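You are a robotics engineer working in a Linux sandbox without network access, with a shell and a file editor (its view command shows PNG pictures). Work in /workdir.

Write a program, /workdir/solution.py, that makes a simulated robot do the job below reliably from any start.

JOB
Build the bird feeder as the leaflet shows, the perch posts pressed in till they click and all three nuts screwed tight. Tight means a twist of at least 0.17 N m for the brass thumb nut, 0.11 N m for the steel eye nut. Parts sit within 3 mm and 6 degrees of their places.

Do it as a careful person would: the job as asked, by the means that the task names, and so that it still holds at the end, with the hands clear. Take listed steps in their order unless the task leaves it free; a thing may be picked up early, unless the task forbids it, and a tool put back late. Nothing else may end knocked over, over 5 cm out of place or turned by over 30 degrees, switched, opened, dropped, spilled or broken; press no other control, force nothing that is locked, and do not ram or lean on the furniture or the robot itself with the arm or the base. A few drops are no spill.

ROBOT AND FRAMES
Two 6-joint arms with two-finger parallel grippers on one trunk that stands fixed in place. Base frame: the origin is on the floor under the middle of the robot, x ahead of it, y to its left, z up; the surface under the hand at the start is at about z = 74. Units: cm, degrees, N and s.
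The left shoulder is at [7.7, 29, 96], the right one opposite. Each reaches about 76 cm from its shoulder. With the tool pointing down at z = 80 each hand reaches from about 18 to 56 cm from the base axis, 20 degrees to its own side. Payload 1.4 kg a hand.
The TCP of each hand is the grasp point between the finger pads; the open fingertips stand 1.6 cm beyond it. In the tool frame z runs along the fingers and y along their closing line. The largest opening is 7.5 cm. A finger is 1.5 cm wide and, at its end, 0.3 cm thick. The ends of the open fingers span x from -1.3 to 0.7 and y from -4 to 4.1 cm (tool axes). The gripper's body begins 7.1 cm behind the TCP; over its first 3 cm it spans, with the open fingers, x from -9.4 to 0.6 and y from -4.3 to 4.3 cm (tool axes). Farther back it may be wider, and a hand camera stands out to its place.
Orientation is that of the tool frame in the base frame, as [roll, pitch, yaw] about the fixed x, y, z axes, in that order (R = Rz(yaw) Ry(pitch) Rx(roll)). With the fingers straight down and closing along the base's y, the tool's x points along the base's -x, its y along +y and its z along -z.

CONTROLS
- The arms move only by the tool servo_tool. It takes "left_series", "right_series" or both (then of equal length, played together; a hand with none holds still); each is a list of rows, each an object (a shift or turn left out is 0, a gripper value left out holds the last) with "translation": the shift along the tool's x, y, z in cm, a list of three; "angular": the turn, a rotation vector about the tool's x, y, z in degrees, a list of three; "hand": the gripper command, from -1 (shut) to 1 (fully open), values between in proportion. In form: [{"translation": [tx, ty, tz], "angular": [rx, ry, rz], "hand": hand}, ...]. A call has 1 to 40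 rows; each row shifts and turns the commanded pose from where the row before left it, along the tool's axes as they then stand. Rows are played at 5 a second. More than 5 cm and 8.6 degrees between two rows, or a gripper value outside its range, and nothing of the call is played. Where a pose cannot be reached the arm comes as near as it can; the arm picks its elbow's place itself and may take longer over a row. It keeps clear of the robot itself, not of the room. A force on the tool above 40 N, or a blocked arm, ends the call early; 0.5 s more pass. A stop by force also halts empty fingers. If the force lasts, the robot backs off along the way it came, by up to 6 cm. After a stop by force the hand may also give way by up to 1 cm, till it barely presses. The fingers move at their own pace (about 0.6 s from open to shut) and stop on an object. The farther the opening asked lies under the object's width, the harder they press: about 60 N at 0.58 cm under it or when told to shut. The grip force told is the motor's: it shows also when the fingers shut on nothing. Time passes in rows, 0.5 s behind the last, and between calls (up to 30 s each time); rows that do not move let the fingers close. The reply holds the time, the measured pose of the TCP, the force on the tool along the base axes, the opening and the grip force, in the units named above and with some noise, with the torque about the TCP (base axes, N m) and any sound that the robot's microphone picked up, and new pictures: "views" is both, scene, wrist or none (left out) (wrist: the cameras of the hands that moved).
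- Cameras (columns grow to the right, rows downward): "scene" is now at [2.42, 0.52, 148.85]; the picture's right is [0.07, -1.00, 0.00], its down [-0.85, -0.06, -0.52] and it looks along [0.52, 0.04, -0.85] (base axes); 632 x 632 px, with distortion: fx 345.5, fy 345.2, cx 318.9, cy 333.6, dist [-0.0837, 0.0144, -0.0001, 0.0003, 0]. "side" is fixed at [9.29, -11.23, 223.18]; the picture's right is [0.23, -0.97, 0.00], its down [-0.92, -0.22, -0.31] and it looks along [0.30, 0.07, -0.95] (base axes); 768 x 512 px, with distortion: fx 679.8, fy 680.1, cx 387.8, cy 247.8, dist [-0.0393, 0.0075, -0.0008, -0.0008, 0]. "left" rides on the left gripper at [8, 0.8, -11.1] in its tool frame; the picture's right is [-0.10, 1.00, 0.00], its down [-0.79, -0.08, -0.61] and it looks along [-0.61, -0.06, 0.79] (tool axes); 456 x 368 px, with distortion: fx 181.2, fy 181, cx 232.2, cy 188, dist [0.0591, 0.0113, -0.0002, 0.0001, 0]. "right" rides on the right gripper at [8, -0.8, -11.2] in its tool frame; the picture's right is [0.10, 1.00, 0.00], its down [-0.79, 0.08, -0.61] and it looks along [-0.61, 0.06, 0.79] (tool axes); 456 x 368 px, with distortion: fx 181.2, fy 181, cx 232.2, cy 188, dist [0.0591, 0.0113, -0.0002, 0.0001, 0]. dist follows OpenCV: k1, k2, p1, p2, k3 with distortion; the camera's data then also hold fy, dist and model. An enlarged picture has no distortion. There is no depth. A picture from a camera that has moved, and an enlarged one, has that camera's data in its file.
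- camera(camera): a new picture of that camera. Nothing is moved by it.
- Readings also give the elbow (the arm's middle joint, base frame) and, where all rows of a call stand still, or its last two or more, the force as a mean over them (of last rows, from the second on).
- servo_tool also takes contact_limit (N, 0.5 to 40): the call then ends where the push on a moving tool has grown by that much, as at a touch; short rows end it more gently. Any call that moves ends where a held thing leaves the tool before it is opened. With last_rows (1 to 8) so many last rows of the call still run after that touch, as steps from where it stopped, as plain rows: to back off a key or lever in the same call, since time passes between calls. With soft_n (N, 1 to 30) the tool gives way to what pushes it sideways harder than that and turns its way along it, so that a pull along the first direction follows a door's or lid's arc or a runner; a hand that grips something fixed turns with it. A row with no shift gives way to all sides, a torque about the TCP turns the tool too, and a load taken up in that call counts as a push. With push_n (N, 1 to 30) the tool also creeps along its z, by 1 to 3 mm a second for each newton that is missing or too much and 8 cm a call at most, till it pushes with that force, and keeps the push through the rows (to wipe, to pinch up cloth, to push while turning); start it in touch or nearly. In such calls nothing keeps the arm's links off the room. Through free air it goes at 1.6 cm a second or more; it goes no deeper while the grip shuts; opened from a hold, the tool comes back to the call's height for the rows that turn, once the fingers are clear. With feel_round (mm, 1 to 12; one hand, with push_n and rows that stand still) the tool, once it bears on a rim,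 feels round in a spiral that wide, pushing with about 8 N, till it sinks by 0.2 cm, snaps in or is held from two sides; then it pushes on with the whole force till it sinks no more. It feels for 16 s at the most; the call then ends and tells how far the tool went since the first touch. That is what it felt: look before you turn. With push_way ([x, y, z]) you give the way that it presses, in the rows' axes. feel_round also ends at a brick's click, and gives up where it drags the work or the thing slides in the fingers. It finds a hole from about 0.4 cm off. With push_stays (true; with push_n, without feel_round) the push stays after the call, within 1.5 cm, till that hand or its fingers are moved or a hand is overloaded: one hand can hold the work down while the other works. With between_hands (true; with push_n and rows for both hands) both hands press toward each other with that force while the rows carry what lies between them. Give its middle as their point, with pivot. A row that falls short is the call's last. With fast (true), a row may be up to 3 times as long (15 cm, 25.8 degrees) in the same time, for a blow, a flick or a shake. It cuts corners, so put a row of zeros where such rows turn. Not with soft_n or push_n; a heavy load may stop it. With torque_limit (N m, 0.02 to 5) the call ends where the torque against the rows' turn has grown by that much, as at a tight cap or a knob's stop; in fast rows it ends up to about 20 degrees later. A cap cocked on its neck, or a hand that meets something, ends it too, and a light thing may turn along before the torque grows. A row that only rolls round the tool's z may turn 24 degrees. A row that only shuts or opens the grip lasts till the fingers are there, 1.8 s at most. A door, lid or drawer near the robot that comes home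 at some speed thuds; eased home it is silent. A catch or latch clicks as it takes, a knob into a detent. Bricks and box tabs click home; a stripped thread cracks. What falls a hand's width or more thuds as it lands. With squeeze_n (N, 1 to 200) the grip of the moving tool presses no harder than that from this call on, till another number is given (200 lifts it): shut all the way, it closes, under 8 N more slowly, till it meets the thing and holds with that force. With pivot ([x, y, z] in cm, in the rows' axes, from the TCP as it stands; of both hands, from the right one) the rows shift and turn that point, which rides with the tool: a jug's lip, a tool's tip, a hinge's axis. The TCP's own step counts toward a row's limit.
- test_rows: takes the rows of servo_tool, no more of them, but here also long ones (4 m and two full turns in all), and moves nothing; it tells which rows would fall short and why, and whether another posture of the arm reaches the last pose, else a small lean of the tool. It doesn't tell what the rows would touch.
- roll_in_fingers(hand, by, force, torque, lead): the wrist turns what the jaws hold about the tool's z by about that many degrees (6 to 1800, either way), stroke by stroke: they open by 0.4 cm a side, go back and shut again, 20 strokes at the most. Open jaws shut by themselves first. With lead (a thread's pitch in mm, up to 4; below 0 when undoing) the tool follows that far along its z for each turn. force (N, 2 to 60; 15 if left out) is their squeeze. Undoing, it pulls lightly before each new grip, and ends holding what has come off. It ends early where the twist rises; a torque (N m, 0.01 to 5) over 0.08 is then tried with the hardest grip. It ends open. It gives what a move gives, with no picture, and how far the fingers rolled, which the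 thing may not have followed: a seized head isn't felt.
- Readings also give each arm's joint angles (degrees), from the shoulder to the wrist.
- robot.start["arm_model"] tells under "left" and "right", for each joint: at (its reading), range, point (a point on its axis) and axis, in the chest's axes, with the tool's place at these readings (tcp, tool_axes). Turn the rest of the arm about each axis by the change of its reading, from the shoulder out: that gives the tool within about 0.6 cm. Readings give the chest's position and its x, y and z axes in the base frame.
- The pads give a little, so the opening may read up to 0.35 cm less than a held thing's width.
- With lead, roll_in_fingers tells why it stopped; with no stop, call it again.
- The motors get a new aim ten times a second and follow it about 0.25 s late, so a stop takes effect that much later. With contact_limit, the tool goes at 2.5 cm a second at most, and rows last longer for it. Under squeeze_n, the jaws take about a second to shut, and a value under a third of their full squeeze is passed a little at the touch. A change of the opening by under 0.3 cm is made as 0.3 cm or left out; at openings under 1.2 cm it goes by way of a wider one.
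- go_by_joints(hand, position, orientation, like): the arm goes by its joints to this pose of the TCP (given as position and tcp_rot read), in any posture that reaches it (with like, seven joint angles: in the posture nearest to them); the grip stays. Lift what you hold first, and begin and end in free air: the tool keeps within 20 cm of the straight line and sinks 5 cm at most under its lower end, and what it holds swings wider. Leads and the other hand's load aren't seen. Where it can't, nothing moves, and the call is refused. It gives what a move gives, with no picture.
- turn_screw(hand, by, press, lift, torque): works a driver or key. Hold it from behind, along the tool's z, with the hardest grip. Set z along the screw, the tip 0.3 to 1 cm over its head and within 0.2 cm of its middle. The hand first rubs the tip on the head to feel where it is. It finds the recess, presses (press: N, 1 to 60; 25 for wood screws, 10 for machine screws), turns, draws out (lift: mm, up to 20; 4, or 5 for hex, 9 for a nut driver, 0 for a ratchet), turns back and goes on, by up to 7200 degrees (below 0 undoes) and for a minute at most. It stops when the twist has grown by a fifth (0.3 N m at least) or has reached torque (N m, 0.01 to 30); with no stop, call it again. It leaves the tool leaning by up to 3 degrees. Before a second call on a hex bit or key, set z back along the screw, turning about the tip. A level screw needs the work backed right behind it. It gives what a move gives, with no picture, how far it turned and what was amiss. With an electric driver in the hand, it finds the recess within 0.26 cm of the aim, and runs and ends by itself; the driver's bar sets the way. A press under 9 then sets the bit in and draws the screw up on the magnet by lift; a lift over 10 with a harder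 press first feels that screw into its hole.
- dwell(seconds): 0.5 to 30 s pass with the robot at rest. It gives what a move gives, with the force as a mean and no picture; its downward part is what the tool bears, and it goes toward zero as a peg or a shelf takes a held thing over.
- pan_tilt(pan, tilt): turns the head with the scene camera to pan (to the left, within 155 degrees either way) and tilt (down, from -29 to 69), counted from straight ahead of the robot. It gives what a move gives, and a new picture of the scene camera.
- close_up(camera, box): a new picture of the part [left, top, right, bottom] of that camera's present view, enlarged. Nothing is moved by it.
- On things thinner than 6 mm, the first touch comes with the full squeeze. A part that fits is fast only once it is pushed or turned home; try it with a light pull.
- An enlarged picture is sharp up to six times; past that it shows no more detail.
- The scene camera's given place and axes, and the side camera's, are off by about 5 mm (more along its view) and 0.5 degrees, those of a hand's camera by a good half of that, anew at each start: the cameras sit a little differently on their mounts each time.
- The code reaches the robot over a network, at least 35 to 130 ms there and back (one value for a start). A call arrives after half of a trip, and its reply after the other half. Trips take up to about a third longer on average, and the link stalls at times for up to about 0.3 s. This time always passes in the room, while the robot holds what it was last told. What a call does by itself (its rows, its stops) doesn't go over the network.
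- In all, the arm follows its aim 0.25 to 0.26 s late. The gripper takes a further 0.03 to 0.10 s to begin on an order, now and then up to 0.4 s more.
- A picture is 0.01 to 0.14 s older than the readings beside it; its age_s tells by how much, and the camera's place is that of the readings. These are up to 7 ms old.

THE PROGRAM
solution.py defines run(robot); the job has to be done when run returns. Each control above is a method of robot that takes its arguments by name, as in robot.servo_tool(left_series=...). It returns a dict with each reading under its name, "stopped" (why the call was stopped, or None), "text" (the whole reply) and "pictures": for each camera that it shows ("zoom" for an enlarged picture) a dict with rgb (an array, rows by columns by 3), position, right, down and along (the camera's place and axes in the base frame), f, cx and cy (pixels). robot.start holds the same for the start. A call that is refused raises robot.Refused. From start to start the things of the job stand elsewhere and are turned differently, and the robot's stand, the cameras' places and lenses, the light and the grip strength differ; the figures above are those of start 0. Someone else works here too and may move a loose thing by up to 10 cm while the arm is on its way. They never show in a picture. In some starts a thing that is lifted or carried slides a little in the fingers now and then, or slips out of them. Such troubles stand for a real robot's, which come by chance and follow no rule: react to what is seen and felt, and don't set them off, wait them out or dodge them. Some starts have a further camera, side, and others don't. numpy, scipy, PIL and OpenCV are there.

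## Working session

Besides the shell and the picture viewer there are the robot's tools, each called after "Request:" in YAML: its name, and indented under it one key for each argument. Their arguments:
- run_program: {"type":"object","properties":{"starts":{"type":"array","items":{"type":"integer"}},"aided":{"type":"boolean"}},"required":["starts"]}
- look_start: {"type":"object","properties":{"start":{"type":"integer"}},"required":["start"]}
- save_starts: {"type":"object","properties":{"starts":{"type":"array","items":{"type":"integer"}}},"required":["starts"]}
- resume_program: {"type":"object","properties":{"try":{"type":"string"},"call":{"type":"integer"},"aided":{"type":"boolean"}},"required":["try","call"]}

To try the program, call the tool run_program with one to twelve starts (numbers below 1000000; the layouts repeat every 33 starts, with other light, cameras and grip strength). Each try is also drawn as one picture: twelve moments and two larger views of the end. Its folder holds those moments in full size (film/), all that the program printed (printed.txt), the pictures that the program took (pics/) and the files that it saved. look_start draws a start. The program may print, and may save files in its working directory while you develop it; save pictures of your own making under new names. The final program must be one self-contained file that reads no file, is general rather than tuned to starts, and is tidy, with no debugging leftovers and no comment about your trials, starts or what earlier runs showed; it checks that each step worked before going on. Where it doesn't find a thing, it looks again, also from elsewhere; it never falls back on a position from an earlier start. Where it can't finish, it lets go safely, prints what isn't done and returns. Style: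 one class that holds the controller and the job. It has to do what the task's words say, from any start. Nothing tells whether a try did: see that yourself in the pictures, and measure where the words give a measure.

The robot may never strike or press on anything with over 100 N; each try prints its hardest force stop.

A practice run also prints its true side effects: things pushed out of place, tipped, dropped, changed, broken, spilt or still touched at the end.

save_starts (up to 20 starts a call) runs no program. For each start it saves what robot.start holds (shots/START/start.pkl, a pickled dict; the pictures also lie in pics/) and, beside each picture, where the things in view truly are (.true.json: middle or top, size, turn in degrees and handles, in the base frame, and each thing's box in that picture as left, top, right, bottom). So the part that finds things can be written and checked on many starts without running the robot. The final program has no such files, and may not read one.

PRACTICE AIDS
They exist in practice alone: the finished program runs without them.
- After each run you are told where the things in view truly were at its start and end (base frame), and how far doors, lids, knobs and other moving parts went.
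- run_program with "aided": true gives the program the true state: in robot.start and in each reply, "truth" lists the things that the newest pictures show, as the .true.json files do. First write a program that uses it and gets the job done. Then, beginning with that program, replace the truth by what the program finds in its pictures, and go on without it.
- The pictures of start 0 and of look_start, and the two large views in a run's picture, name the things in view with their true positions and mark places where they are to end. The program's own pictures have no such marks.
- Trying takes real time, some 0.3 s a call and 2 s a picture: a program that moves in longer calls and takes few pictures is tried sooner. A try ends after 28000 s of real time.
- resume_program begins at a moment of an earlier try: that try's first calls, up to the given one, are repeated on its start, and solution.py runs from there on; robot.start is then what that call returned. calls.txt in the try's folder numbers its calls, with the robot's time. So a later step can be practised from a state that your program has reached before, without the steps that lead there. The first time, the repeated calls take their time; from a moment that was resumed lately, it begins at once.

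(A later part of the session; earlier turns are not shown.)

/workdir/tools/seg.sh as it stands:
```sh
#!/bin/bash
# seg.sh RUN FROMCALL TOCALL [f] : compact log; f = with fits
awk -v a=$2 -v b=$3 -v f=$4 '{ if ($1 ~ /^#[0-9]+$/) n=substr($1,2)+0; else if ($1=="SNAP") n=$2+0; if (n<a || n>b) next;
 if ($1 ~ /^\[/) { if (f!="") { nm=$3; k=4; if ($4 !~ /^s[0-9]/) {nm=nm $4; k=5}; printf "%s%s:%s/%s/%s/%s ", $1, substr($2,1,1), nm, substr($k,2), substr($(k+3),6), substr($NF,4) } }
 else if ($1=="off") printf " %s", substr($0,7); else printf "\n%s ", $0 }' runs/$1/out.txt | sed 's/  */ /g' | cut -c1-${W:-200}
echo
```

```bash
cd /workdir && W=240 tools/seg.sh 045_start44 355 430 | head -70; echo ------; W=240 tools/seg.sh 045_start71 915 1040 | head -60; echo -----; W=240 tools/seg.sh 045_start78 520 620 | head -40
```

```text
#356 472s left at [True] True 
SNAP 356 ('install', ('post',)) t=472 wall 726 cpu 84 {'servo_tool': 381, 'pan_tilt': 2, 'close_up': 195} 
#363 481s before closing [ 0.01 -0.03 0.03 -0. 0. 0. ] [0.0, -0.9, 0.1] 
#364 482s closed 1.43 1.59 
#365 483s press [27.47 8.83 78.09] [-0.2, -1.7, 9.0] 0 
#366 484s press [27.45 8.85 77.93] [-1.7, -2.2, 15.2] 1 
SNAP 369 ('fasten', ('post 1',)) t=488 wall 746 cpu 84 {'servo_tool': 396, 'pan_tilt': 2, 'close_up': 199} 
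#369 488s MOVE post 4 right table cost 16.9 w1.6 tilt 50 slant 31 to [ 38.25 -42.99 74.8 ] grasp at [0. 0.83 1.07] 
#370 488s way post 4 6.5 (np.float64(10.4), array([-3.56, -4.83, 0. ])) 
#379 522s before closing [-0.01 -0.08 0.02 -0. 0. 0. ] [-0.2, 0.3, 1.1] 
#380 523s closed 1.46 1.59 
#382 525s in hand [-0.15 -0. 0.07 -0.02 -8.82 -0.08] 
#382 525s SETBACK post 4 sits badly in the fingers [('install', 3010), ('carry_out', 2381), ('deliver', 2387)] 
SNAP 382 setback t=525 wall 808 cpu 103 {'servo_tool': 419, 'pan_tilt': 2, 'close_up': 207} 
#384 528s carry post 4 zmax 89 
missing [] 
#394 537s SETBACK post 4 sits badly in the fingers [('install', 2995), ('deliver', 2387)] 
SNAP 394 setback t=537 wall 832 cpu 106 {'servo_tool': 430, 'pan_tilt': 2, 'close_up': 215} 
#406 541s confirm pan 2 [0.36 0.49] needs 0.55 colour 0.66 part 0.97 
#407 541s confirm pan 2 [ 0.1 0.1 0.1 -0.01 0.12 0.12 0.02 -0.04] needs 0.50 colour 0.62 part 1.00 
#408 541s confirm pan 2 [0.3 0.22 0.27 0.35 0.5 0.36 0.43 0.51] needs 0.40 colour 0.54 part 1.01 
missing [] 
#408 541s SETBACK there is no place to put post 4 [('recover', 3034), ('set_aside', 2789)] 
SNAP 408 setback t=541 wall 859 cpu 113 {'servo_tool': 433, 'pan_tilt': 2, 'close_up': 233} 
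missing [] 
#418 548s SETBACK post 4 sits badly in the fingers [('install', 2995), ('deliver', 2387)] 
SNAP 418 setback t=548 wall 875 cpu 116 {'servo_tool': 435, 'pan_tilt': 2, 'close_up': 243} 
missing [] 
#428 553s SETBACK there is no place to put post 4 [('recover', 3034), ('set_aside', 2789)] 
SNAP 428 setback t=553 wall 893 cpu 120 {'servo_tool': 437, 'pan_tilt': 2, 'close_up': 254} 
Traceback (most recent call last): 
 File "/workdir/dev/core.py", line 3042, in persist 
 self.recover(arguments[0] if again else None) 
 ~~~~~~~~~~~~^^^^^^^^^^^^^^^^^^^^^^^^^^^^^^^^^ 
 File "/workdir/dev/core.py", line 3034, in recover 
 self.set_aside(name) 
 ~~~~~~~~~~~~~~^^^^^^ 
 File "/workdir/dev/core.py", line 2789, in set_aside 
 raise Trouble(f'there is no place to put {name}') 
core.Trouble: there is no place to put post 4 
 
During handling of the above exception, another exception occurred: 
 
Traceback (most recent call last): 
 File "solution.py", line 10, in run 
 b.build() 
 ~~~~~~~^^ 
 File "/workdir/dev/core.py", line 3093, in build 
 self.assemble() 
 ~~~~~~~~~~~~~^^ 
 File "/workdir/dev/core.py", line 3068, in assemble 
 self.persist(self.install, sort) 
 ~~~~~~~~~~~~^^^^^^^^^^^^^^^^^^^^ 
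 File "/workdir/dev/core.py", line 3047, in persist 
 self.note('setback', trouble) 
 ~~~~~~~~~^^^^^^^^^^^^^^^^^^^^ 
 File "/workdir/dev/rig.py", line 34, in note 
 elif w[0]=='setback': print('#%d %.0fs SETBACK'%(s.robot.n,s.robot.t),w[1],[(f.name,f.lineno) for f in traceback.extract_tb(w[1].__traceback__)[1:]] if isinstance(w[1],Trouble) else traceback.format_exc()); s.bad=getattr(s,'bad',0)+1; s.sn
 ^^^^^^^^^^^^^^^^^^^^^^^^^^^^^^^^^^^ 
AssertionError: enough 
 

------

#915 1251s put [ 0.01 -0.05 -0.06 -0. -0. -0. ] [0.5, 1.0, 3.6] 
#919 1254s drag rack [-10. 0. 0.] ('pane 2', 'right', np.float64(0.3627875811422103)) 
#928 1263s before closing [-0.01 -0. -0.1 -0. -0. -0. ] [-2.2, -0.5, 0.4] 
#929 1265s closed 0.21 0.3 
#931 1266s dragged [ 54.96 -35.82 73.96] -89.80426328108328 [4.3, 0.5, 0.5] 
#933 1268s dragged [ 50.67 -35.84 73.96] -89.7996357265748 [3.7, 0.6, -0.1] 
#935 1270s dragged [ 47.99 -35.66 73.96] -89.96612754979597 [2.7, -0.6, -0.7] 
#939 1274s MOVE pane 1 right fit cost 0.6 w0.3 tilt 15 slant 0 to [36.16 2.48 78.08] grasp at [-0.15 0. 6.97] 
#951 1287s before closing [ 0.01 -0.01 0.04 0. 0. 0. ] [0.2, 0.1, 0.4] 
#952 1288s closed 0.22 0.3 
#954 1290s in hand [-0.03 0.03 0.05 0.99 -0.02 0.33] 
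#955 1290s carry pane 1 zmax 97 
#957 1298s carry pane 1 zmax 97 off [-0.19 1.02 8.98 -0.19 1.13 8.97] off [-0.87 1.06 7.9 -0.87 1.19 7.71]
#970 1311s probed 0.19 [-8.4, -7.9, 27.3] [0.91, 0.24, 0.41] off [-0.05 0.91 8.83 -0.05 0.98 8.88] off [-1.36 -1.08 7.39 -1.38 -1.06 6.64]
#980 1322s probed 0.99 [-9.1, -6.3, 13.1] [0.68, 0.29, 0.49] off [ 2.33 -1.13 4.58 1.11 -0.81 10.24]
#991 1327s SETBACK the right arm is too short for a pose [('install', 3010), ('carry_out', 2381), ('deliver', 2388), ('fit_in', 2538), ('lead_in', 2492), ('home_in', 2205), ('nudge', 2176), ('commanded', 1352)] 
SNAP 991 setback t=1327 wall 1950 cpu 189 {'servo_tool': 1130, 'pan_tilt': 1, 'close_up': 534, 'go_by_joints': 1} 
#993 1331s carry pane 1 zmax 99 
#1004 1341s SETBACK the floor is not to be seen [('recover', 3031), ('take_stock', 1543), ('follow', 1686)] 
SNAP 1004 setback t=1341 wall 1995 cpu 196 {'servo_tool': 1155, 'pan_tilt': 1, 'close_up': 546, 'go_by_joints': 1} 
#1016 1350s SETBACK the rack is not to be seen [('recover', 3031), ('take_stock', 1543), ('follow', 1686)] 
SNAP 1016 setback t=1350 wall 2029 cpu 202 {'servo_tool': 1166, 'pan_tilt': 1, 'close_up': 564, 'go_by_joints': 1} 
#1026 1358s SETBACK the floor is not to be seen [('recover', 3031), ('take_stock', 1543), ('follow', 1686)] 
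SNAP 1026 setback t=1358 wall 2058 cpu 209 {'servo_tool': 1174, 'pan_tilt': 1, 'close_up': 576, 'go_by_joints': 1} 
#1036 1367s SETBACK the floor is not to be seen [('recover', 3031), ('take_stock', 1543), ('follow', 1686)] 
SNAP 1036 setback t=1367 wall 2089 cpu 216 {'servo_tool': 1185, 'pan_tilt': 1, 'close_up': 589, 'go_by_joints': 1} 
Traceback (most recent call last): 
 File "/workdir/dev/core.py", line 3042, in persist 
 self.recover(arguments[0] if again else None) 
 ~~~~~~~~~~~~^^^^^^^^^^^^^^^^^^^^^^^^^^^^^^^^^ 
 File "/workdir/dev/core.py", line 3031, in recover 
 self.take_stock() 
 ~~~~~~~~~~~~~~~^^ 
 File "/workdir/dev/core.py", line 1543, in take_stock 
 self.follow(name) 
 ~~~~~~~~~~~^^^^^^ 
 File "/workdir/dev/core.py", line 1686, in follow 
 raise Trouble(f'the {name} is not to be seen') 
core.Trouble: the floor is not to be seen 
 
During handling of the above exception, another exception occurred: 
 
Traceback (most recent call last): 
 File "solution.py", line 10, in run 
 b.build() 
 ~~~~~~~^^ 
 File "/workdir/dev/core.py", line 3093, in build 
 self.assemble() 
 ~~~~~~~~~~~~~^^ 
 File "/workdir/dev/core.py", line 3068, in assemble 
 self.persist(self.install, sort) 
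 ~~~~~~~~~~~~^^^^^^^^^^^^^^^^^^^^ 
 File "/workdir/dev/core.py", line 3047, in persist 
 self.note('setback', trouble) 
 ~~~~~~~~~^^^^^^^^^^^^^^^^^^^^ 
 File "/workdir/dev/rig.py", line 34, in note 
 elif w[0]=='setback': print('#%d %.0fs SETBACK'%(s.robot.n,s.robot.t),w[1],[(f.name,f.lineno) for f in traceback.extract_tb(w[1].__traceback__)[1:]] if isinstance(w[1],Trouble) else traceback.format_exc()); s.bad=getattr(s,'bad',0)+1; s.sn
 ^^^^^^^^^^^^^^^^^^^^^^^^^^^^^^^^^^^ 
AssertionError: enough 
-----

#520 585s press [35.55 18.63 78. ] [-0.8, -0.8, 7.2] 0 
#521 586s press [35.56 18.73 77.84] [-2.7, -1.2, 16.5] 1 
SNAP 524 ('fasten', ('post 1',)) t=590 wall 887 cpu 81 {'servo_tool': 465, 'pan_tilt': 1, 'close_up': 280} 
#524 590s MOVE post 2 right fit cost 7.4 w1.6 tilt 40 slant 45 to [52.88 0. 75.1 ] grasp at [0. 0.99 2.9 ] 
#532 611s before closing [ 0.04 -0.1 0.09 -0.01 0. 0. ] [0.4, 0.0, -0.3] 
#533 613s closed 1.44 1.59 
#535 614s in hand [ 0.44 0.01 -0.53 0.36 -2.31 0.16] 
#536 614s carry post 2 zmax 83 off [-0.02 0.01 1.1 ] off [0.05 0.1 0.15]
#545 628s probed 0.58 [4.0, 1.5, -1.2] [0.01, -0.01, -0.04] off [-0.01 0.01 0.14] off [-0.01 -0.07 0.18]
#551 631s left at [True] True 
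SNAP 551 ('install', ('post',)) t=631 wall 941 cpu 88 {'servo_tool': 499, 'pan_tilt': 1, 'close_up': 292} 
#560 641s before closing [ 0.02 -0.01 0.05 0. -0. 0.01] [-0.3, -0.2, 1.3] 
#561 642s closed 1.44 1.59 
#562 643s press [53.11 0.1 78.44] [0.7, 0.7, 4.3] 0 
#563 644s press [53.12 0.12 78.37] [-1.7, -1.1, 6.2] 0 
#564 644s press [53.12 0.12 78.31] [-0.2, -1.1, 10.0] 0 
#565 646s press [53.11 0.12 78.15] [-4.1, -1.7, 13.5] 0 
#566 646s press [53.03 0.13 77.94] [-6.4, -4.0, 18.9] 1 
SNAP 569 ('fasten', ('post 2',)) t=650 wall 963 cpu 88 {'servo_tool': 517, 'pan_tilt': 1, 'close_up': 295} 
#569 650s None 
#569 650s way post 4 20 None 
#569 650s SETBACK post 4 cannot be brought to its place [('install', 3013)] 
SNAP 569 setback t=650 wall 964 cpu 89 {'servo_tool': 517, 'pan_tilt': 1, 'close_up': 295} 
missing ['leaflet'] 
#582 660s None 
#582 660s way post 4 20 None 
#582 660s SETBACK post 4 cannot be brought to its place [('install', 3013)] 
SNAP 582 setback t=660 wall 986 cpu 94 {'servo_tool': 524, 'pan_tilt': 1, 'close_up': 306} 
missing ['leaflet'] 
#593 666s None 
#593 666s way post 4 20 None 
#593 666s SETBACK post 4 cannot be brought to its place [('install', 3013)] 
SNAP 593 setback t=666 wall 1006 cpu 98 {'servo_tool': 527, 'pan_tilt': 1, 'close_up': 315} 
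#605 673s confirm leaflet [0.8 0.81 0.8 0.81] needs 0.52 colour 0.99 part 1.00 
missing [] 
#605 673s None 
#605 673s way post 4 20 None 
#605 673s SETBACK post 4 cannot be brought to its place [('install', 3013)] 
SNAP 605 setback t=673 wall 1025 cpu 102 {'servo_tool': 529, 'pan_tilt': 1, 'close_up': 327} 
```

```bash
cd /workdir && cat src/45_choose.py src/60_room.py
```

```text
    # ------------------------------------------------------------ choosing hand, grip and place

    def reach_cost(self, hand, T, lifts, least):
        """How awkward many tool poses are, with the same ones raised; infinite if the joints have less room than `least`."""
        room = np.min([joint_room(self.angles_for(hand, raised(T, z))) for z in lifts], 0)
        return np.where(room > least, np.maximum(14 - room, 0) ** 2 / 60 + 1.6 * (1 + T[..., 2, 2]), np.inf)

    def crowding_cost(self, hand, T, widths, obstacles, lifts):
        """How tight it is at many tool poses and above them; infinite where the arm has no room."""
        cost = np.zeros(len(T))
        for z in lifts:
            i = np.flatnonzero(cost < np.inf)
            if len(i):
                fingers, body = self.clearances(hand, raised(T[i], z), widths[i], obstacles)
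                tight = np.maximum(1.6 - body, 0) ** 2 + 4 * np.maximum(0.13 - fingers, 0)
                cost[i] = np.where((fingers > 0.04) & (body > 0.35), np.maximum(cost[i], tight), np.inf)
        return cost

    def stances(self, hand, T, widths, obstacles, lifts, extra=0.0, room=3):
        """Tool poses to choose from, a row for each grasp.  Their crowding is worked out only when needed."""
        return dict(hand=hand, poses=T, widths=np.broadcast_to(widths, T.shape[:2]), obstacles=obstacles, lifts=lifts,
                    cost=self.reach_cost(hand, T, (0, lifts[-1]), room) + extra, checked=np.zeros(T.shape[:2], bool))

    def cheapest(self, costs, stages, limit=np.inf):
        """The least cost, under a limit, of a grasp with one of its stances at each stage; gives it with
        the grasp's row and the stances' columns, or None."""
        while len(costs):
            total = costs + sum(stage['cost'].min(1) for stage in stages)
            best = np.argsort(total)[:min(60, np.count_nonzero(total < limit))]
            if not len(best):
                break
            columns = [stage['cost'][best].argmin(1) for stage in stages]
            for stage, column in zip(stages, columns):
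                fresh = ~stage['checked'][best, column]
                if fresh[0]:
                    i = best[fresh], column[fresh]
                    stage['cost'][i] += self.crowding_cost(stage['hand'], stage['poses'][i], stage['widths'][i],
                                                           stage['obstacles'], stage['lifts'])
                    stage['checked'][i] = True
                    break
            else:
                return total[best[0]], best[0], [column[0] for column in columns]
        return None

    def free_places(self, name):
        """The places on the floor that a part of this kind may still go to."""
        taken = [self.seat[n] for n in self.seat if kind(n) == kind(name)]
        return [T for T in PLACES[kind(name)].poses if all(apart(T, other)[0] > 1 for other in taken)]

    def fitting_goal(self, name):
        """The poses in which a part may be put into the feeder."""
        _, keep_above, rises, _ = PLACES[kind(name)]
        tips = [shift(0, 0, 0.17) @ turn(0, a) for a in (5, -5)] if name == 'wedge' else [np.eye(4)]
        turns = alike('thumb' if kind(name) in NUTS else name)
        poses = np.concatenate([self.pose('floor') @ T @ tip @ turns for T in self.free_places(name) for tip in tips])
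        return dict(fits=True, poses=poses, plane=(UP, keep_above), extra=0.0,
                    lifts=(0, 1.5, max(4, rises[0] / 2), max(4, rises[0] + 1.5)))

    def leaving(self, name, hand, G, widths, goal, lenient=False):
        """The stances in which a hand may let go of a part at a goal."""
        T = goal['poses'][None] @ G[:, None]
        extra = goal['extra'] + (6 if goal['fits'] else 1) * np.maximum(T[..., 2, :3] @ SIGHT + 0.68, 0)
        if goal['fits']:    # a stretched arm has no reach to spare and no fine control
            extra += 0.0025 * np.maximum(58 - np.nan_to_num(self.angles_for(hand, raised(T, goal['lifts'][-1]))[..., 2]), 0) ** 2
        if goal['fits'] and kind(name) in NUTS:    # the first stroke has to be made with the same grip
            stroke = 15 * run_lengths((joint_room(self.angles_for(hand, T)) > 4).reshape(len(G), -1, 24)).reshape(extra.shape)
            lean = np.arccos(np.clip(-T[..., 2, 2], -1, 1)) / DEG
            fine = (stroke > 100) & (lean < 32) if lenient else (stroke > 120) & (lean < 27)
            extra += np.where(fine, 0.01 * np.maximum(210 - stroke, 0) + 0.04 * lean, np.inf)
        return self.stances(hand, T, np.maximum(widths + 0.45, 1.25)[:, None], self.obstacles([name]), goal['lifts'], extra, 0.5 if lenient else 3)

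    def placing_costs(self, name):
        """For each hand, the least cost of putting a part into the feeder, however it has to lie for that."""
        goal = self.fitting_goal(name)
        G, widths, costs = grasps(name, [goal['plane']] + [ground_under(rests(name)[0], 0)] * (kind(name) not in ('eye', 'post')))
        return {hand: (self.cheapest(costs, [self.leaving(name, hand, G, widths, goal)]) or [np.inf])[0] for hand in SIDE}

    def best_move(self, name, source, goal, slant=False, limit=np.inf):
        """The best way to take a part from a pose to a goal, or None.  The goal keeps what holds for all
        sources of one attitude."""
        attitude = tuple(np.round(source[2], 1))
        if attitude not in goal:
            G, widths, costs = grasps(name, [bed_of(name, source), goal['plane']])
            costs = costs + 0.5 * self.setbacks * self.rng.random(len(G))
            goal[attitude] = G, widths, costs, [self.leaving(name, hand, G, widths, goal) for hand in SIDE if len(G)]
        G, widths, costs, ends = goal[attitude]
        best = None
        for end in ends:
            usable = np.flatnonzero(costs + end['cost'].min(1) < limit)
            if not len(usable):
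                continue
            T, openings, extra = self.approaches(name, source, G[usable], widths[usable], slant)
            start = self.stances(end['hand'], T, openings, end['obstacles'] + self.solids_at(name, source), (0, 1.5, 4), extra)
            some = some_rows(end, usable)
            found = self.cheapest(costs[usable], [start, some], limit)
            end['cost'][usable], end['checked'][usable] = some['cost'], some['checked']
            if found:
                limit, g, (s, t) = found
                best = dict(name=name, hand=end['hand'], cost=limit, grasp=G[usable[g]], width=widths[usable[g]], goal=goal,
                            reach=inv(source) @ T[g, s], opening=openings[g, s], target=goal['poses'][t])
        return best

    def best_hold(self, name, choices, obstacles, slant=False, way=None, hands=SIDE):
        """The best of some grasps (poses, widths, costs) to take hold of a thing where it is, and perhaps
        to drag it some way; or None."""
        G, widths, costs = choices
        source, best = self.pose(name), None
        T, openings, extra = self.approaches(name, source, G, widths, slant)
        costs, each = (costs[:, None] + extra).ravel() + 0.5 * self.setbacks * self.rng.random(extra.size), T.shape[1]
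        T, openings = T.reshape(-1, 1, 4, 4), openings.reshape(-1, 1)
        for hand in hands if len(G) else ():
            stages = [self.stances(hand, T, openings, obstacles, (0, 1.5, 4))]
            if way is not None:
                stages.append(self.stances(hand, shift(*way) @ T, openings, self.obstacles(self.group(name)), (0, 4)))
            found = self.cheapest(costs, stages, best['cost'] if best else np.inf)
            if found:
                cost, k, _ = found
                best = dict(name=name, hand=hand, cost=cost, grasp=G[k // each], width=widths[k // each],
                            reach=inv(source) @ T[k, 0], opening=openings[k, 0])
        return best

    def best_relay(self, name, giver, grasp, width):
        """The best way to pass a part, which one hand has at some grasp, to the other hand, so that it can be put
        into the feeder; or None."""
        hand, goal, obstacles = OTHER[giver], self.fitting_goal(name), self.obstacles([name])
        G, widths, costs = map(np.concatenate, zip(*[grasps(name, [goal['plane']], pads) for pads in (PAD, PAD[2:], PAD[5:])]))
        for opening, back in itertools.product((width, width + 0.8), (0, 3)):
            fingers, body = gripper_gaps(hand, ALOFT @ G @ shift(0, 0, -back), widths + 1.1, gripper_obstacles(giver, ALOFT @ grasp, opening))
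            costs = np.where((body > 1.5) & (fingers > 0.3), costs + 2 * np.maximum(0.6 - fingers, 0), np.inf)
        for g in np.flatnonzero(costs < np.inf):
            view = inv(G[g] @ shift(0, 0, -1) @ self.value[hand + ' eye'])
            unseen = hidden(apply(view, self.shape(name)['points']), moved_solids(view @ grasp, gripper_solids(width))).mean()
            costs[g] += 3 * unseen if unseen < 0.5 else np.inf
        end = self.leaving(name, hand, G, widths, goal)
        usable = [g for g in np.argsort(costs + end['cost'].min(1))[:30] if costs[g] + end['cost'][g].min() < np.inf]
        if not usable:
            return None
        T, extra = self.meetings(giver, name, grasp, width, obstacles)
        start = self.stances(hand, (T @ inv(grasp))[None] @ G[usable, None], widths[usable, None] + 1.1, obstacles, (0, 4), extra)
        for _ in range(40):
            found = self.cheapest(costs[usable], [start, some_rows(end, usable)])
            if not found:
                break
            cost, g, (m, _) = found
            other = arm_obstacles(giver, self.links_at(giver, T[m]), width) + self.solids_at(name, T[m] @ inv(grasp))
            fingers, body = self.clearances(hand, np.array([raised(start['poses'][g, m], z) for z in (0, 1.5, 4)]), widths[usable[g]] + 1.1, other)
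            if fingers.min() > 0.25 and body.min() > 1.4:
                return dict(name=name, hand=hand, cost=cost, grasp=G[usable[g]], width=widths[usable[g]], goal=goal,
                            reach=G[usable[g]], opening=min(widths[usable[g]] + 1.1, 7.5), meeting=T[m])
            start['cost'][:, m] = np.inf
        return None

    def meetings(self, hand, name, grasp, width, obstacles):
        """Tool poses in which a hand may hold out a part, with their costs; low ones are better."""
        T = np.tile(np.eye(4), (12000, 1, 1))
        T[:, :3, :3] = Rotation.from_quat(self.rng.normal(size=(len(T), 4))).as_matrix()
        T[:, :3, 3] = self.rng.triangular((24, -25, 78), (32, 0, 78), (50, 25, 104), (len(T), 3))
        T = T[joint_room(self.angles_for(hand, T @ shift(0, 0, -4))) > 3]
        room = joint_room(self.angles_for(hand, T))
        T, room = T[room > 8][:1000], room[room > 8][:1000]
        gap = np.minimum(*self.clearances(hand, T, width, obstacles, apply(inv(grasp), self.shape(name)['corners'])))
        return T, np.where(gap > 2.5, 0.2 * (T[:, 2, 3] - 78) + 0.12 * np.maximum(31 - T[:, 0, 3], 0) + np.maximum(20 - room, 0) ** 2 / 150, np.inf)

    def relayed_move(self, name, giver):
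        """The best way for a hand to take up a part that has to be turned over by passing it to the other hand; or None."""
        G, widths, costs = grasps(name, [bed_of(name, self.pose(name))])
        for slant in (False,) * 5 + (True,) * 2:
            hold = self.best_hold(name, (G, widths, costs), self.obstacles(), slant, hands=[giver])
            onward = hold and self.best_relay(name, giver, hold['grasp'], hold['width'])
            if onward:
                return dict(hold, cost=hold['cost'] + 0.3 * onward['cost'], goal=onward['goal'], relayed=True)
            if hold:
                costs = np.where([self.differ(g, hold['grasp']) for g in G], costs, np.inf)
        return None

    def group(self, name):
        """A thing with all that it stands in and all that stands in that."""
        root = self.parent[name] or name
        return [n for n in self.things if root in (n, self.parent[n])]

    def approaches(self, name, source, G, widths, slant):
        """Tool poses that lead to some grasps of a thing, square to them or, with `slant`, also askew."""
        skews, tips = [0], [0]
        if slant and (self.parent[name] or name in STANDS.values() or name == 'floor'):
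            tips = [0, 3, -3, 6, -6]
        elif slant:
            skews, tips = [0] if kind(name) in NUTS else [0, 15, -15, 30, -30, 45, -45], [0, 8, -8, 15, -15, 24, -24]
        top = apply(source, self.shape(name)['corners'])[:, 2].max()
        return slanted(source @ G, widths, top - 0.5 * (kind(name) in ('post', 'eye')) - 0.2, skews, tips)

    def footprint(self, name, T):
        return cv2.convexHull(apply(T, self.shape(name)['corners'])[:, :2].astype(np.float32))

    def room_map(self, skip, lanes=(), blind=True):
        """For each square centimetre (x, y + 100), how far it lies from things, lanes, the head's
        blind spots and the table's rim."""
        free = np.zeros((120, 200), np.uint8)
        cv2.fillConvexPoly(free, np.round(self.table[..., ::-1] + [100, 0]).astype(np.int32), 1)
        free = cv2.dilate(free, np.ones((3, 3), np.uint8))
        points, unseen = self.table_points()
        x, y = points[unseen & blind, :2].astype(int).T
        free[x, y + 100] = 0
        for outline in [self.footprint(n, self.pose(n)) for n in self.things if n not in skip] + list(lanes):
            cv2.fillConvexPoly(free, np.round(outline[..., ::-1] + [100, 0]).astype(np.int32), 0)
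        return cv2.distanceTransform(free, cv2.DIST_L2, 5) - 0.5

    def room_at(self, room, name, T):
        x, y = np.round(apply(T, self.shape(name)['edges'][::3, :3])[:, :2] + [0, 100]).astype(int).T
        return room[np.clip(x, 0, 119), np.clip(y, 0, 199)].min()

    def free_spots(self, room, name, count):
        """Well spread places on the table with room round them, those within easy reach first."""
        grid = np.array(list(itertools.product(range(25, 70), range(-48, 49))))
        spare = room[grid[:, 0], grid[:, 1] + 100] - min(self.shape(name)['size'][:2]) / 2
        far = np.hypot(grid[:, 0] - 6, np.abs(grid[:, 1]) - 30)
        spots = []
        for k in np.argsort(0.05 * np.linalg.norm(grid - [30, 0], axis=1) + 0.3 * np.maximum(far - 46, 0) - np.minimum(spare, 4)):
            if spare[k] > 1 and len(spots) < count and all(np.linalg.norm(grid[k] - p) > 7 for p in spots):
                spots.append(grid[k])
        return spots

    def table_goal(self, name, rest, onward=None, hands=SIDE, lanes=()):
        """Free poses on the table for a part, each with the cost of taking it on to a further goal.  Where that
        cannot be done, those within easy reach of one of some hands are the better."""
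        room, poses, extra = self.room_map([name], lanes), [], []
        standing = tilt(rest) < 5 and name not in self.home
        yaws = range(0, self.shape(name)['headings'] if standing else 360, 20)
        if name in self.home:    # it has to be turned back later
            yaws = heading(self.home[name][:2, 0]) + np.arange(-60, 61, 20)
< truncated lines 231-291 >
...))])
        if len(G):
            costs[np.min([gripper_gaps(hand, self.pose(name) @ G, widths, [])[1] for hand in SIDE], 0) < 0.35] = np.inf
        return self.best_hold(name, (G, widths, costs), self.obstacles(skip) + list(more), True)

    # ------------------------------------------------------------ making room

    def loose_parts(self, sort=None):
        return [n for n in self.things if kind(n) in PLACES and n not in self.seat and sort in (None, kind(n))]

    def lanes(self, name, ways):
        """For some ways to drag the floor or the rack: what lies in each lane, and what it costs to clear it."""
        outline = self.footprint(name, self.pose(name))[:, 0]
        blockers, costs = [[] for _ in ways], np.zeros(len(ways))
        for other in [n for n in self.things if self.parent[n] is None and n != name]:
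            footprint = self.footprint(other, self.pose(other))[:, 0]
            needed = min(1.2, gaps_between(outline, footprint)[0] - 0.15)
            for k in np.flatnonzero(gaps_between(outline, footprint, ways[:, :2]) < needed):
                blockers[k].append(other)
                costs[k] += dict(holder=3.5, roof=4, end=4, rail=3.5, bar=3, floor=np.inf, rack=np.inf, leaflet=np.inf).get(kind(other), 2)
        for k, way in enumerate(ways):
            if min(cv2.pointPolygonTest(self.table, (float(x), float(y)), True) for x, y in outline + way[:2]) < -3.5:
                costs[k] = np.inf
        return blockers, costs

    def handle(self, name, way):
        """The best hold to drag the floor or the rack by: on itself, or on a part that stands in it."""
        best, middle = None, self.pose(name)[:3, 3]
        for part in [n for n in self.group(name) if n == name or (kind(n) in ('pan', 'rail', 'end', 'pane') and (n in self.seat or name == 'rack'))]:
            bottom = middle[2] + (HOLLOW[name] if part == name else self.shape(name)['size'][2])
            G, widths, costs = grasps(part, [ground_under(self.pose(part), bottom)])
            lever = np.abs(np.cross((self.pose(part) @ G)[:, :3, 3] - middle, unit(way))[:, 2])
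            move = self.best_hold(part, (G, widths, costs + 0.2 * lever), self.obstacles([name] * (part == name)), True, way)
            if move and (not best or move['cost'] < best['cost']):
                best = move
        return best

    def clear_lane(self, name, way, blockers):
        outline = self.footprint(name, self.pose(name))
        for other in blockers:
            self.set_aside(other, [cv2.convexHull(np.vstack([outline, outline + np.float32(way[:2])]))])

    def drag(self, name, way, blockers=()):
        """Slides the floor or the rack over the table, once the things in its lane are out of the way."""
        goal = self.pose(name)[:3, 3] + way
        self.clear_lane(name, way, blockers)
        move = self.handle(name, way)
        self.note('drag', name, way, move and (move['name'], move['hand'], move['cost']))
        if not move:
            raise Trouble(f'there is no hold on the {name}')
        hand = move['hand']
        self.close_on(move)
        for _ in range(12):
            left, before = (goal - self.pose(name)[:3, 3]) * [1, 1, 0], self.pose(hand)[:3, 3]
            if np.linalg.norm(left) < 0.8:
                break
            stopped = self.slide(hand, left * min(1, 4 / np.linalg.norm(left)), 0.8)
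            self.value[name] = shift(*(self.pose(hand)[:3, 3] - before) * [1, 1, 0]) @ self.value[name]
            self.loosen(name, 0.3 * self.slack(name))
            self.follow(name)
            self.note('dragged', self.pose(name)[:3, 3], heading(self.pose(name)[:2, 0]), self.reply[hand + '_force'])
            self.insist(stopped)
            if np.linalg.norm((goal - self.pose(name)[:3, 3])[:2]) > np.linalg.norm(left) - 0.3:
                break
        self.glide(hand, self.pose(hand))
        self.grip(hand, max(move['opening'], 1.25))
        self.lift(hand)
        self.follow(name)

    def set_aside(self, name, lanes=()):
        """Moves a loose thing to a free spot on the table, off some lanes."""
        hand = self.parent[name] if self.parent[name] in SIDE else None
        if name == 'holder':
            self.home.setdefault(name, self.pose(name))
        for rest in rests(name)[1::-1] if kind(name) == 'post' else self.ways_to_rest(name):
            goal = self.table_goal(name, rest, lanes=lanes)
            target = hand and self.destination(hand, goal)
            if target is not None:
                return self.put_down(hand, target)
            move = not hand and self.move_to(name, goal)
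            if move:
                return self.carry_out(move)
        raise Trouble(f'there is no place to put {name}')

    def ease(self, stand, ways, trouble, rate):
        """Drags the floor or the rack along the way that lessens trouble() most, if one is worth its
        length (at some rate) and the clearing of its lane.  True if it did."""
        self.follow(stand)
        T, (blockers, costs) = self.value[stand], self.lanes(stand, ways)
        costs += 1.5 + rate * np.linalg.norm(ways, axis=1) + self.setbacks * self.rng.random(len(ways))
        least, best = trouble(), None
        for k in np.argsort(costs):
            if costs[k] < least - 5 * rate:
                self.value[stand] = shift(*ways[k] - unit(ways[k])) @ T    # a drag may fall a little short
                cost = costs[k] + trouble()
                self.value[stand] = T
                if cost < least - 2 * rate and self.handle(stand, ways[k]):
                    least, best = cost, k
        if best is not None:
            self.home.update({stand: T} if stand == 'rack' and stand not in self.home else {})
            self.drag(stand, ways[best], blockers[best])
        return best is not None

    def centre_floor(self):
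        """Slides the floor to where both hands reach all of it."""
        def awkward():
            T = self.pose('floor')
            return 0.9 * max(T[0, 3] + 5 * abs(T[0, 0]) - 41, 0) + 0.25 * max(abs(T[1, 3]) - 4, 0)

        self.ease('floor', box(range(0, -30, -1), range(-13, 14, 2), (0,)), awkward, 0.03)

    def bring_floor_in_reach(self, name):
        """Slides the floor if the hands can hardly put a part into it where it stands."""
        def trouble():
            return 2 * min(NO_WAY, *self.placing_costs(name).values())

        if trouble() > 11:
            self.ease('floor', box((0, 3, -3, -6, -9, -13, -17, -21), (0, 4, -4, 8, -8), (0,))[1:], trouble, 0.2)

    def hold_cost(self, name, way=(0, 0, 0), skip=()):
        """The cost of the best hold on a part, were it shifted some way."""
        T = self.value[name]
        self.value[name] = shift(*way) @ T
        hold = self.can_take(name, skip)
        self.value[name] = T
        return hold['cost'] if hold else NO_WAY

    def fingertips_on(self, hand, name, spot):
        """The tool poses within a hand's reach in which its shut fingertips hover over a spot, just clear of a part and the table."""
        facing = shift(*spot) @ turn(2, heading(spot - [6, 30 * SIDE[hand], 0]) + np.arange(0, 360, 15))
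        tools = facing[:, None, None] @ turn(1, np.r_[180:140:-8, 140:112:-2.5])[:, None] @ turn(2, np.arange(0, 360, 15)) @ shift(0.1, 0, -1.5)
        tools = shift(0, 0, self.shape(name)['size'].min() + 1) @ tools[joint_room(self.angles_for(hand, tools)) > 3]
        for _ in range(7 * bool(len(tools))):
            tools[:, 2, 3] -= gripper_gaps(hand, tools, 0, self.solids_at(name, self.pose(name)))[0] - 0.15
        return tools

    def best_rake(self, name):
        """The best way to slide a part toward the middle of the table with the shut fingertips behind an edge
        of it, or None.  A post slides along its axis or rolls across it."""
        T, shape, best = self.pose(name), self.shape(name), None
        if self.parent[name] or kind(name) in ('pane', 'end'):
            return None
        middle = apply(T, (0, 0, 2.69) if name == 'eye' else shape['middle'])
        headings, lengths = heading((38 - middle[0], -0.4 * middle[1])) + np.array([0, 30, -30, 55, -55, 80, -80]), (6, 3)
        if kind(name) == 'post':
            headings, lengths = heading(T[:2, 2]) + np.arange(0, 360, 90), (6, 3, 10)
        ways = np.vstack([length * turn(2, headings)[:, :3, 0] for length in lengths])
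        blockers, costs = self.lanes(name, ways)
        costs += [0.05 * k + self.hold_cost(name, ways[k], blockers[k]) if cost < np.inf else 0 for k, cost in enumerate(costs)]
        for k, behind, hand in itertools.product(np.argsort(costs)[:6], (1.5, 0.9, 0.6, 0.3, 0.1, -0.1, -0.3), SIDE):
            way, limit = ways[k], best['cost'] if best else 2 * NO_WAY
            spot = middle - behind * shape['size'].min() * unit(way)
            tools = self.fingertips_on(hand, name, spot) if costs[k] < min(limit - 2, NO_WAY) and (behind < 1 or kind(name) == 'post') else []
            if not len(tools):
                continue
            back, gone = UP + 0.6 * unit(way), [name] + blockers[k]
            stages = [self.stances(hand, shift(*off) @ tools[:, None], 0.0, self.obstacles(skip), (0,))
                      for off, skip in ((0 * back, ()), (3 * back, ()), (way / 2, gone), (way, gone))]
            caught = 0.15 - gripper_gaps(hand, shift(*0.7 * unit(way)) @ tools, 0, self.solids_at(name, T))[0]
            extra = 10 * np.clip(0.4 - caught, 0, 0.4) + 12 * (caught < 0.2) - 5 * min(behind, 0) + self.setbacks * self.rng.random(len(tools))
            found = self.cheapest(costs[k] + extra, stages, limit)
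            if found:
                best = dict(hand=hand, cost=found[0], reach=inv(T) @ tools[found[1]], way=way, back=back, blockers=blockers[k])
        return best

    def rake(self, name, move):
        """Presses the shut fingertips on a part that cannot be taken where it lies, and slides it over the table."""
        hand, planned = move['hand'], self.pose(name)

        def tool(height):
            return shift(*height * move['back']) @ self.pose(name) @ move['reach']

        self.note('rake', name, hand, move['cost'], move['way'], 180 - tilt(tool(0)))
        self.clear_lane(name, move['way'], [n for n in move['blockers'] if kind(n) in PLACES and self.can_take(n)])
        self.park(OTHER[hand])
        self.travel(hand, tool(3), 0)
        self.look_around(hand)
        self.make_sure(hand, name, planned)
        self.insist(self.glide(hand, tool(0.6)))
        self.inspect(hand, name)
        self.home_in(hand, lambda: tool(0.6), 0.2, 3)
        self.insist(self.slide(hand, (tool(0) - self.pose(hand))[:3, 3], 0.2))
        for _ in range(5):
            if self.reply[hand + '_force'][2] > 4 or min(gripper_gaps(hand, self.pose(hand)[None], 0, [])) < 0.25:
                break
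            self.insist(self.slide(hand, -0.3 * UP, 0.15))
            self.note('pressed', self.pose(hand)[:3, 3] - tool(0)[:3, 3], self.reply[hand + '_force'])
        stopped = self.slide(hand, move['way'], 0.4)
        self.note('raked', stopped, self.reply[hand + '_force'])
        self.value[name] = shift(*move['way']) @ self.value[name]
        self.loosen(name, self.slack(name))
        self.lift(hand, 3)
        self.take_stock()

    def make_way(self, name):
        """Helps a part that can hardly be taken: shifts a loose thing beside it, or the rack, or the part
        itself.  True if it did."""
        def trouble(skip=()):
            if kind(name) == 'pane':
                return (self.move_to(name, self.fitting_goal(name), DEAD_END) or dict(cost=NO_WAY))['cost']
            return self.hold_cost(name, skip=skip)

        def trouble_to_rake():
            cost = (self.best_rake(name) or dict(cost=NO_WAY))['cost']
            return 0.5 * max(cost - 12, 0) if cost < NO_WAY else NO_WAY

        def near(other, gap):
            return other in self.things and other != name and gaps_between(outline[:, 0], self.footprint(other, self.pose(other))[:, 0])[0] < gap

        now, outline = trouble(), self.footprint(name, self.pose(name))
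        if now < max(6.3 - self.setbacks, 4):
            return False
        for other in self.loose_parts() + ['holder'] if kind(name) != 'pane' else ():
            if near(other, 10) and not self.parent[other] and trouble([other]) + self.hold_cost(other) < now - 2:
                self.set_aside(other, [cv2.convexHull(np.vstack([outline + np.float32(p) for p in circle(6, corners=8)]))])
                return True
        ways = box((0, -3, -5, -7.5, -10, -13, -16, -19), (0, 3, -3, 6, -6, 10, -10), (0,))[1:]
        if near('rack', 16) and self.ease('rack', ways, trouble, 0.25):
            return True
        move = self.best_rake(name)
        self.note('way', name, round(now, 1), move and (round(move['cost'], 1), move['way']))
        if now == NO_WAY and near('rack', 16) and (not move or move['cost'] > NO_WAY) and self.ease('rack', ways, trouble_to_rake, 0.25):
            return True
        if not move or (now < NO_WAY and move['cost'] > 1.3 * now - 3 + 3 * self.setbacks):
            return False
        self.rake(name, move)
        return True

    def fetch_from_behind(self):
        """Brings forward the parts that the feeder would bar the hands from, once it stands tall."""
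        tall = [solid for sort in ('end', 'roof') for T in PLACES[sort].poses for solid in self.solids_at(sort, self.pose('floor') @ T)]
        gone = self.loose_parts('end') + self.loose_parts('pane')
        for name in [n for n in self.loose_parts() if n not in gone]:
            for _ in range(4):
                later = (self.can_take(name, gone, tall) or dict(cost=NO_WAY))['cost']
                if later < 6 or not self.make_way(name):
                    break
            if later > 3 and later > self.hold_cost(name) + 2:
                self.set_aside(name)

    def put_back(self):
        """Returns the rack and the holder to where they stood."""
        for name in sorted(self.home, reverse=True):
            way = (self.home[name] - self.pose(name))[:3, 3] * [1, 1, 0]
            if np.linalg.norm(way) < 3.7 and apart(self.home[name], self.pose(name))[1] < 15:
                continue
            if name == 'rack':
                ways = np.array([way - short * unit(way) for short in (0, 1.5, 3)])
                k = next((k for k in range(3) if self.handle(name, ways[k])), 0)
                self.drag(name, ways[k], self.lanes(name, ways)[0][k] and ['holder'])
            else:
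                spots = [shift(x, y) @ self.home[name] @ turn(2, a) for x in (0, -1, -2) for y in (0, 1.5, -1.5) for a in (0, 12, -12)]
                room = self.room_map([name], blind=False)
                move = self.move_to(name, self.resting_goal(spots, [np.dot(apart(T, self.home[name]), (1, 0.1)) - 3 * min(self.room_at(room, name, T), 1) for T in spots]))
                if not move:
                    raise Trouble('the holder cannot be put back')
                self.carry_out(move)
```

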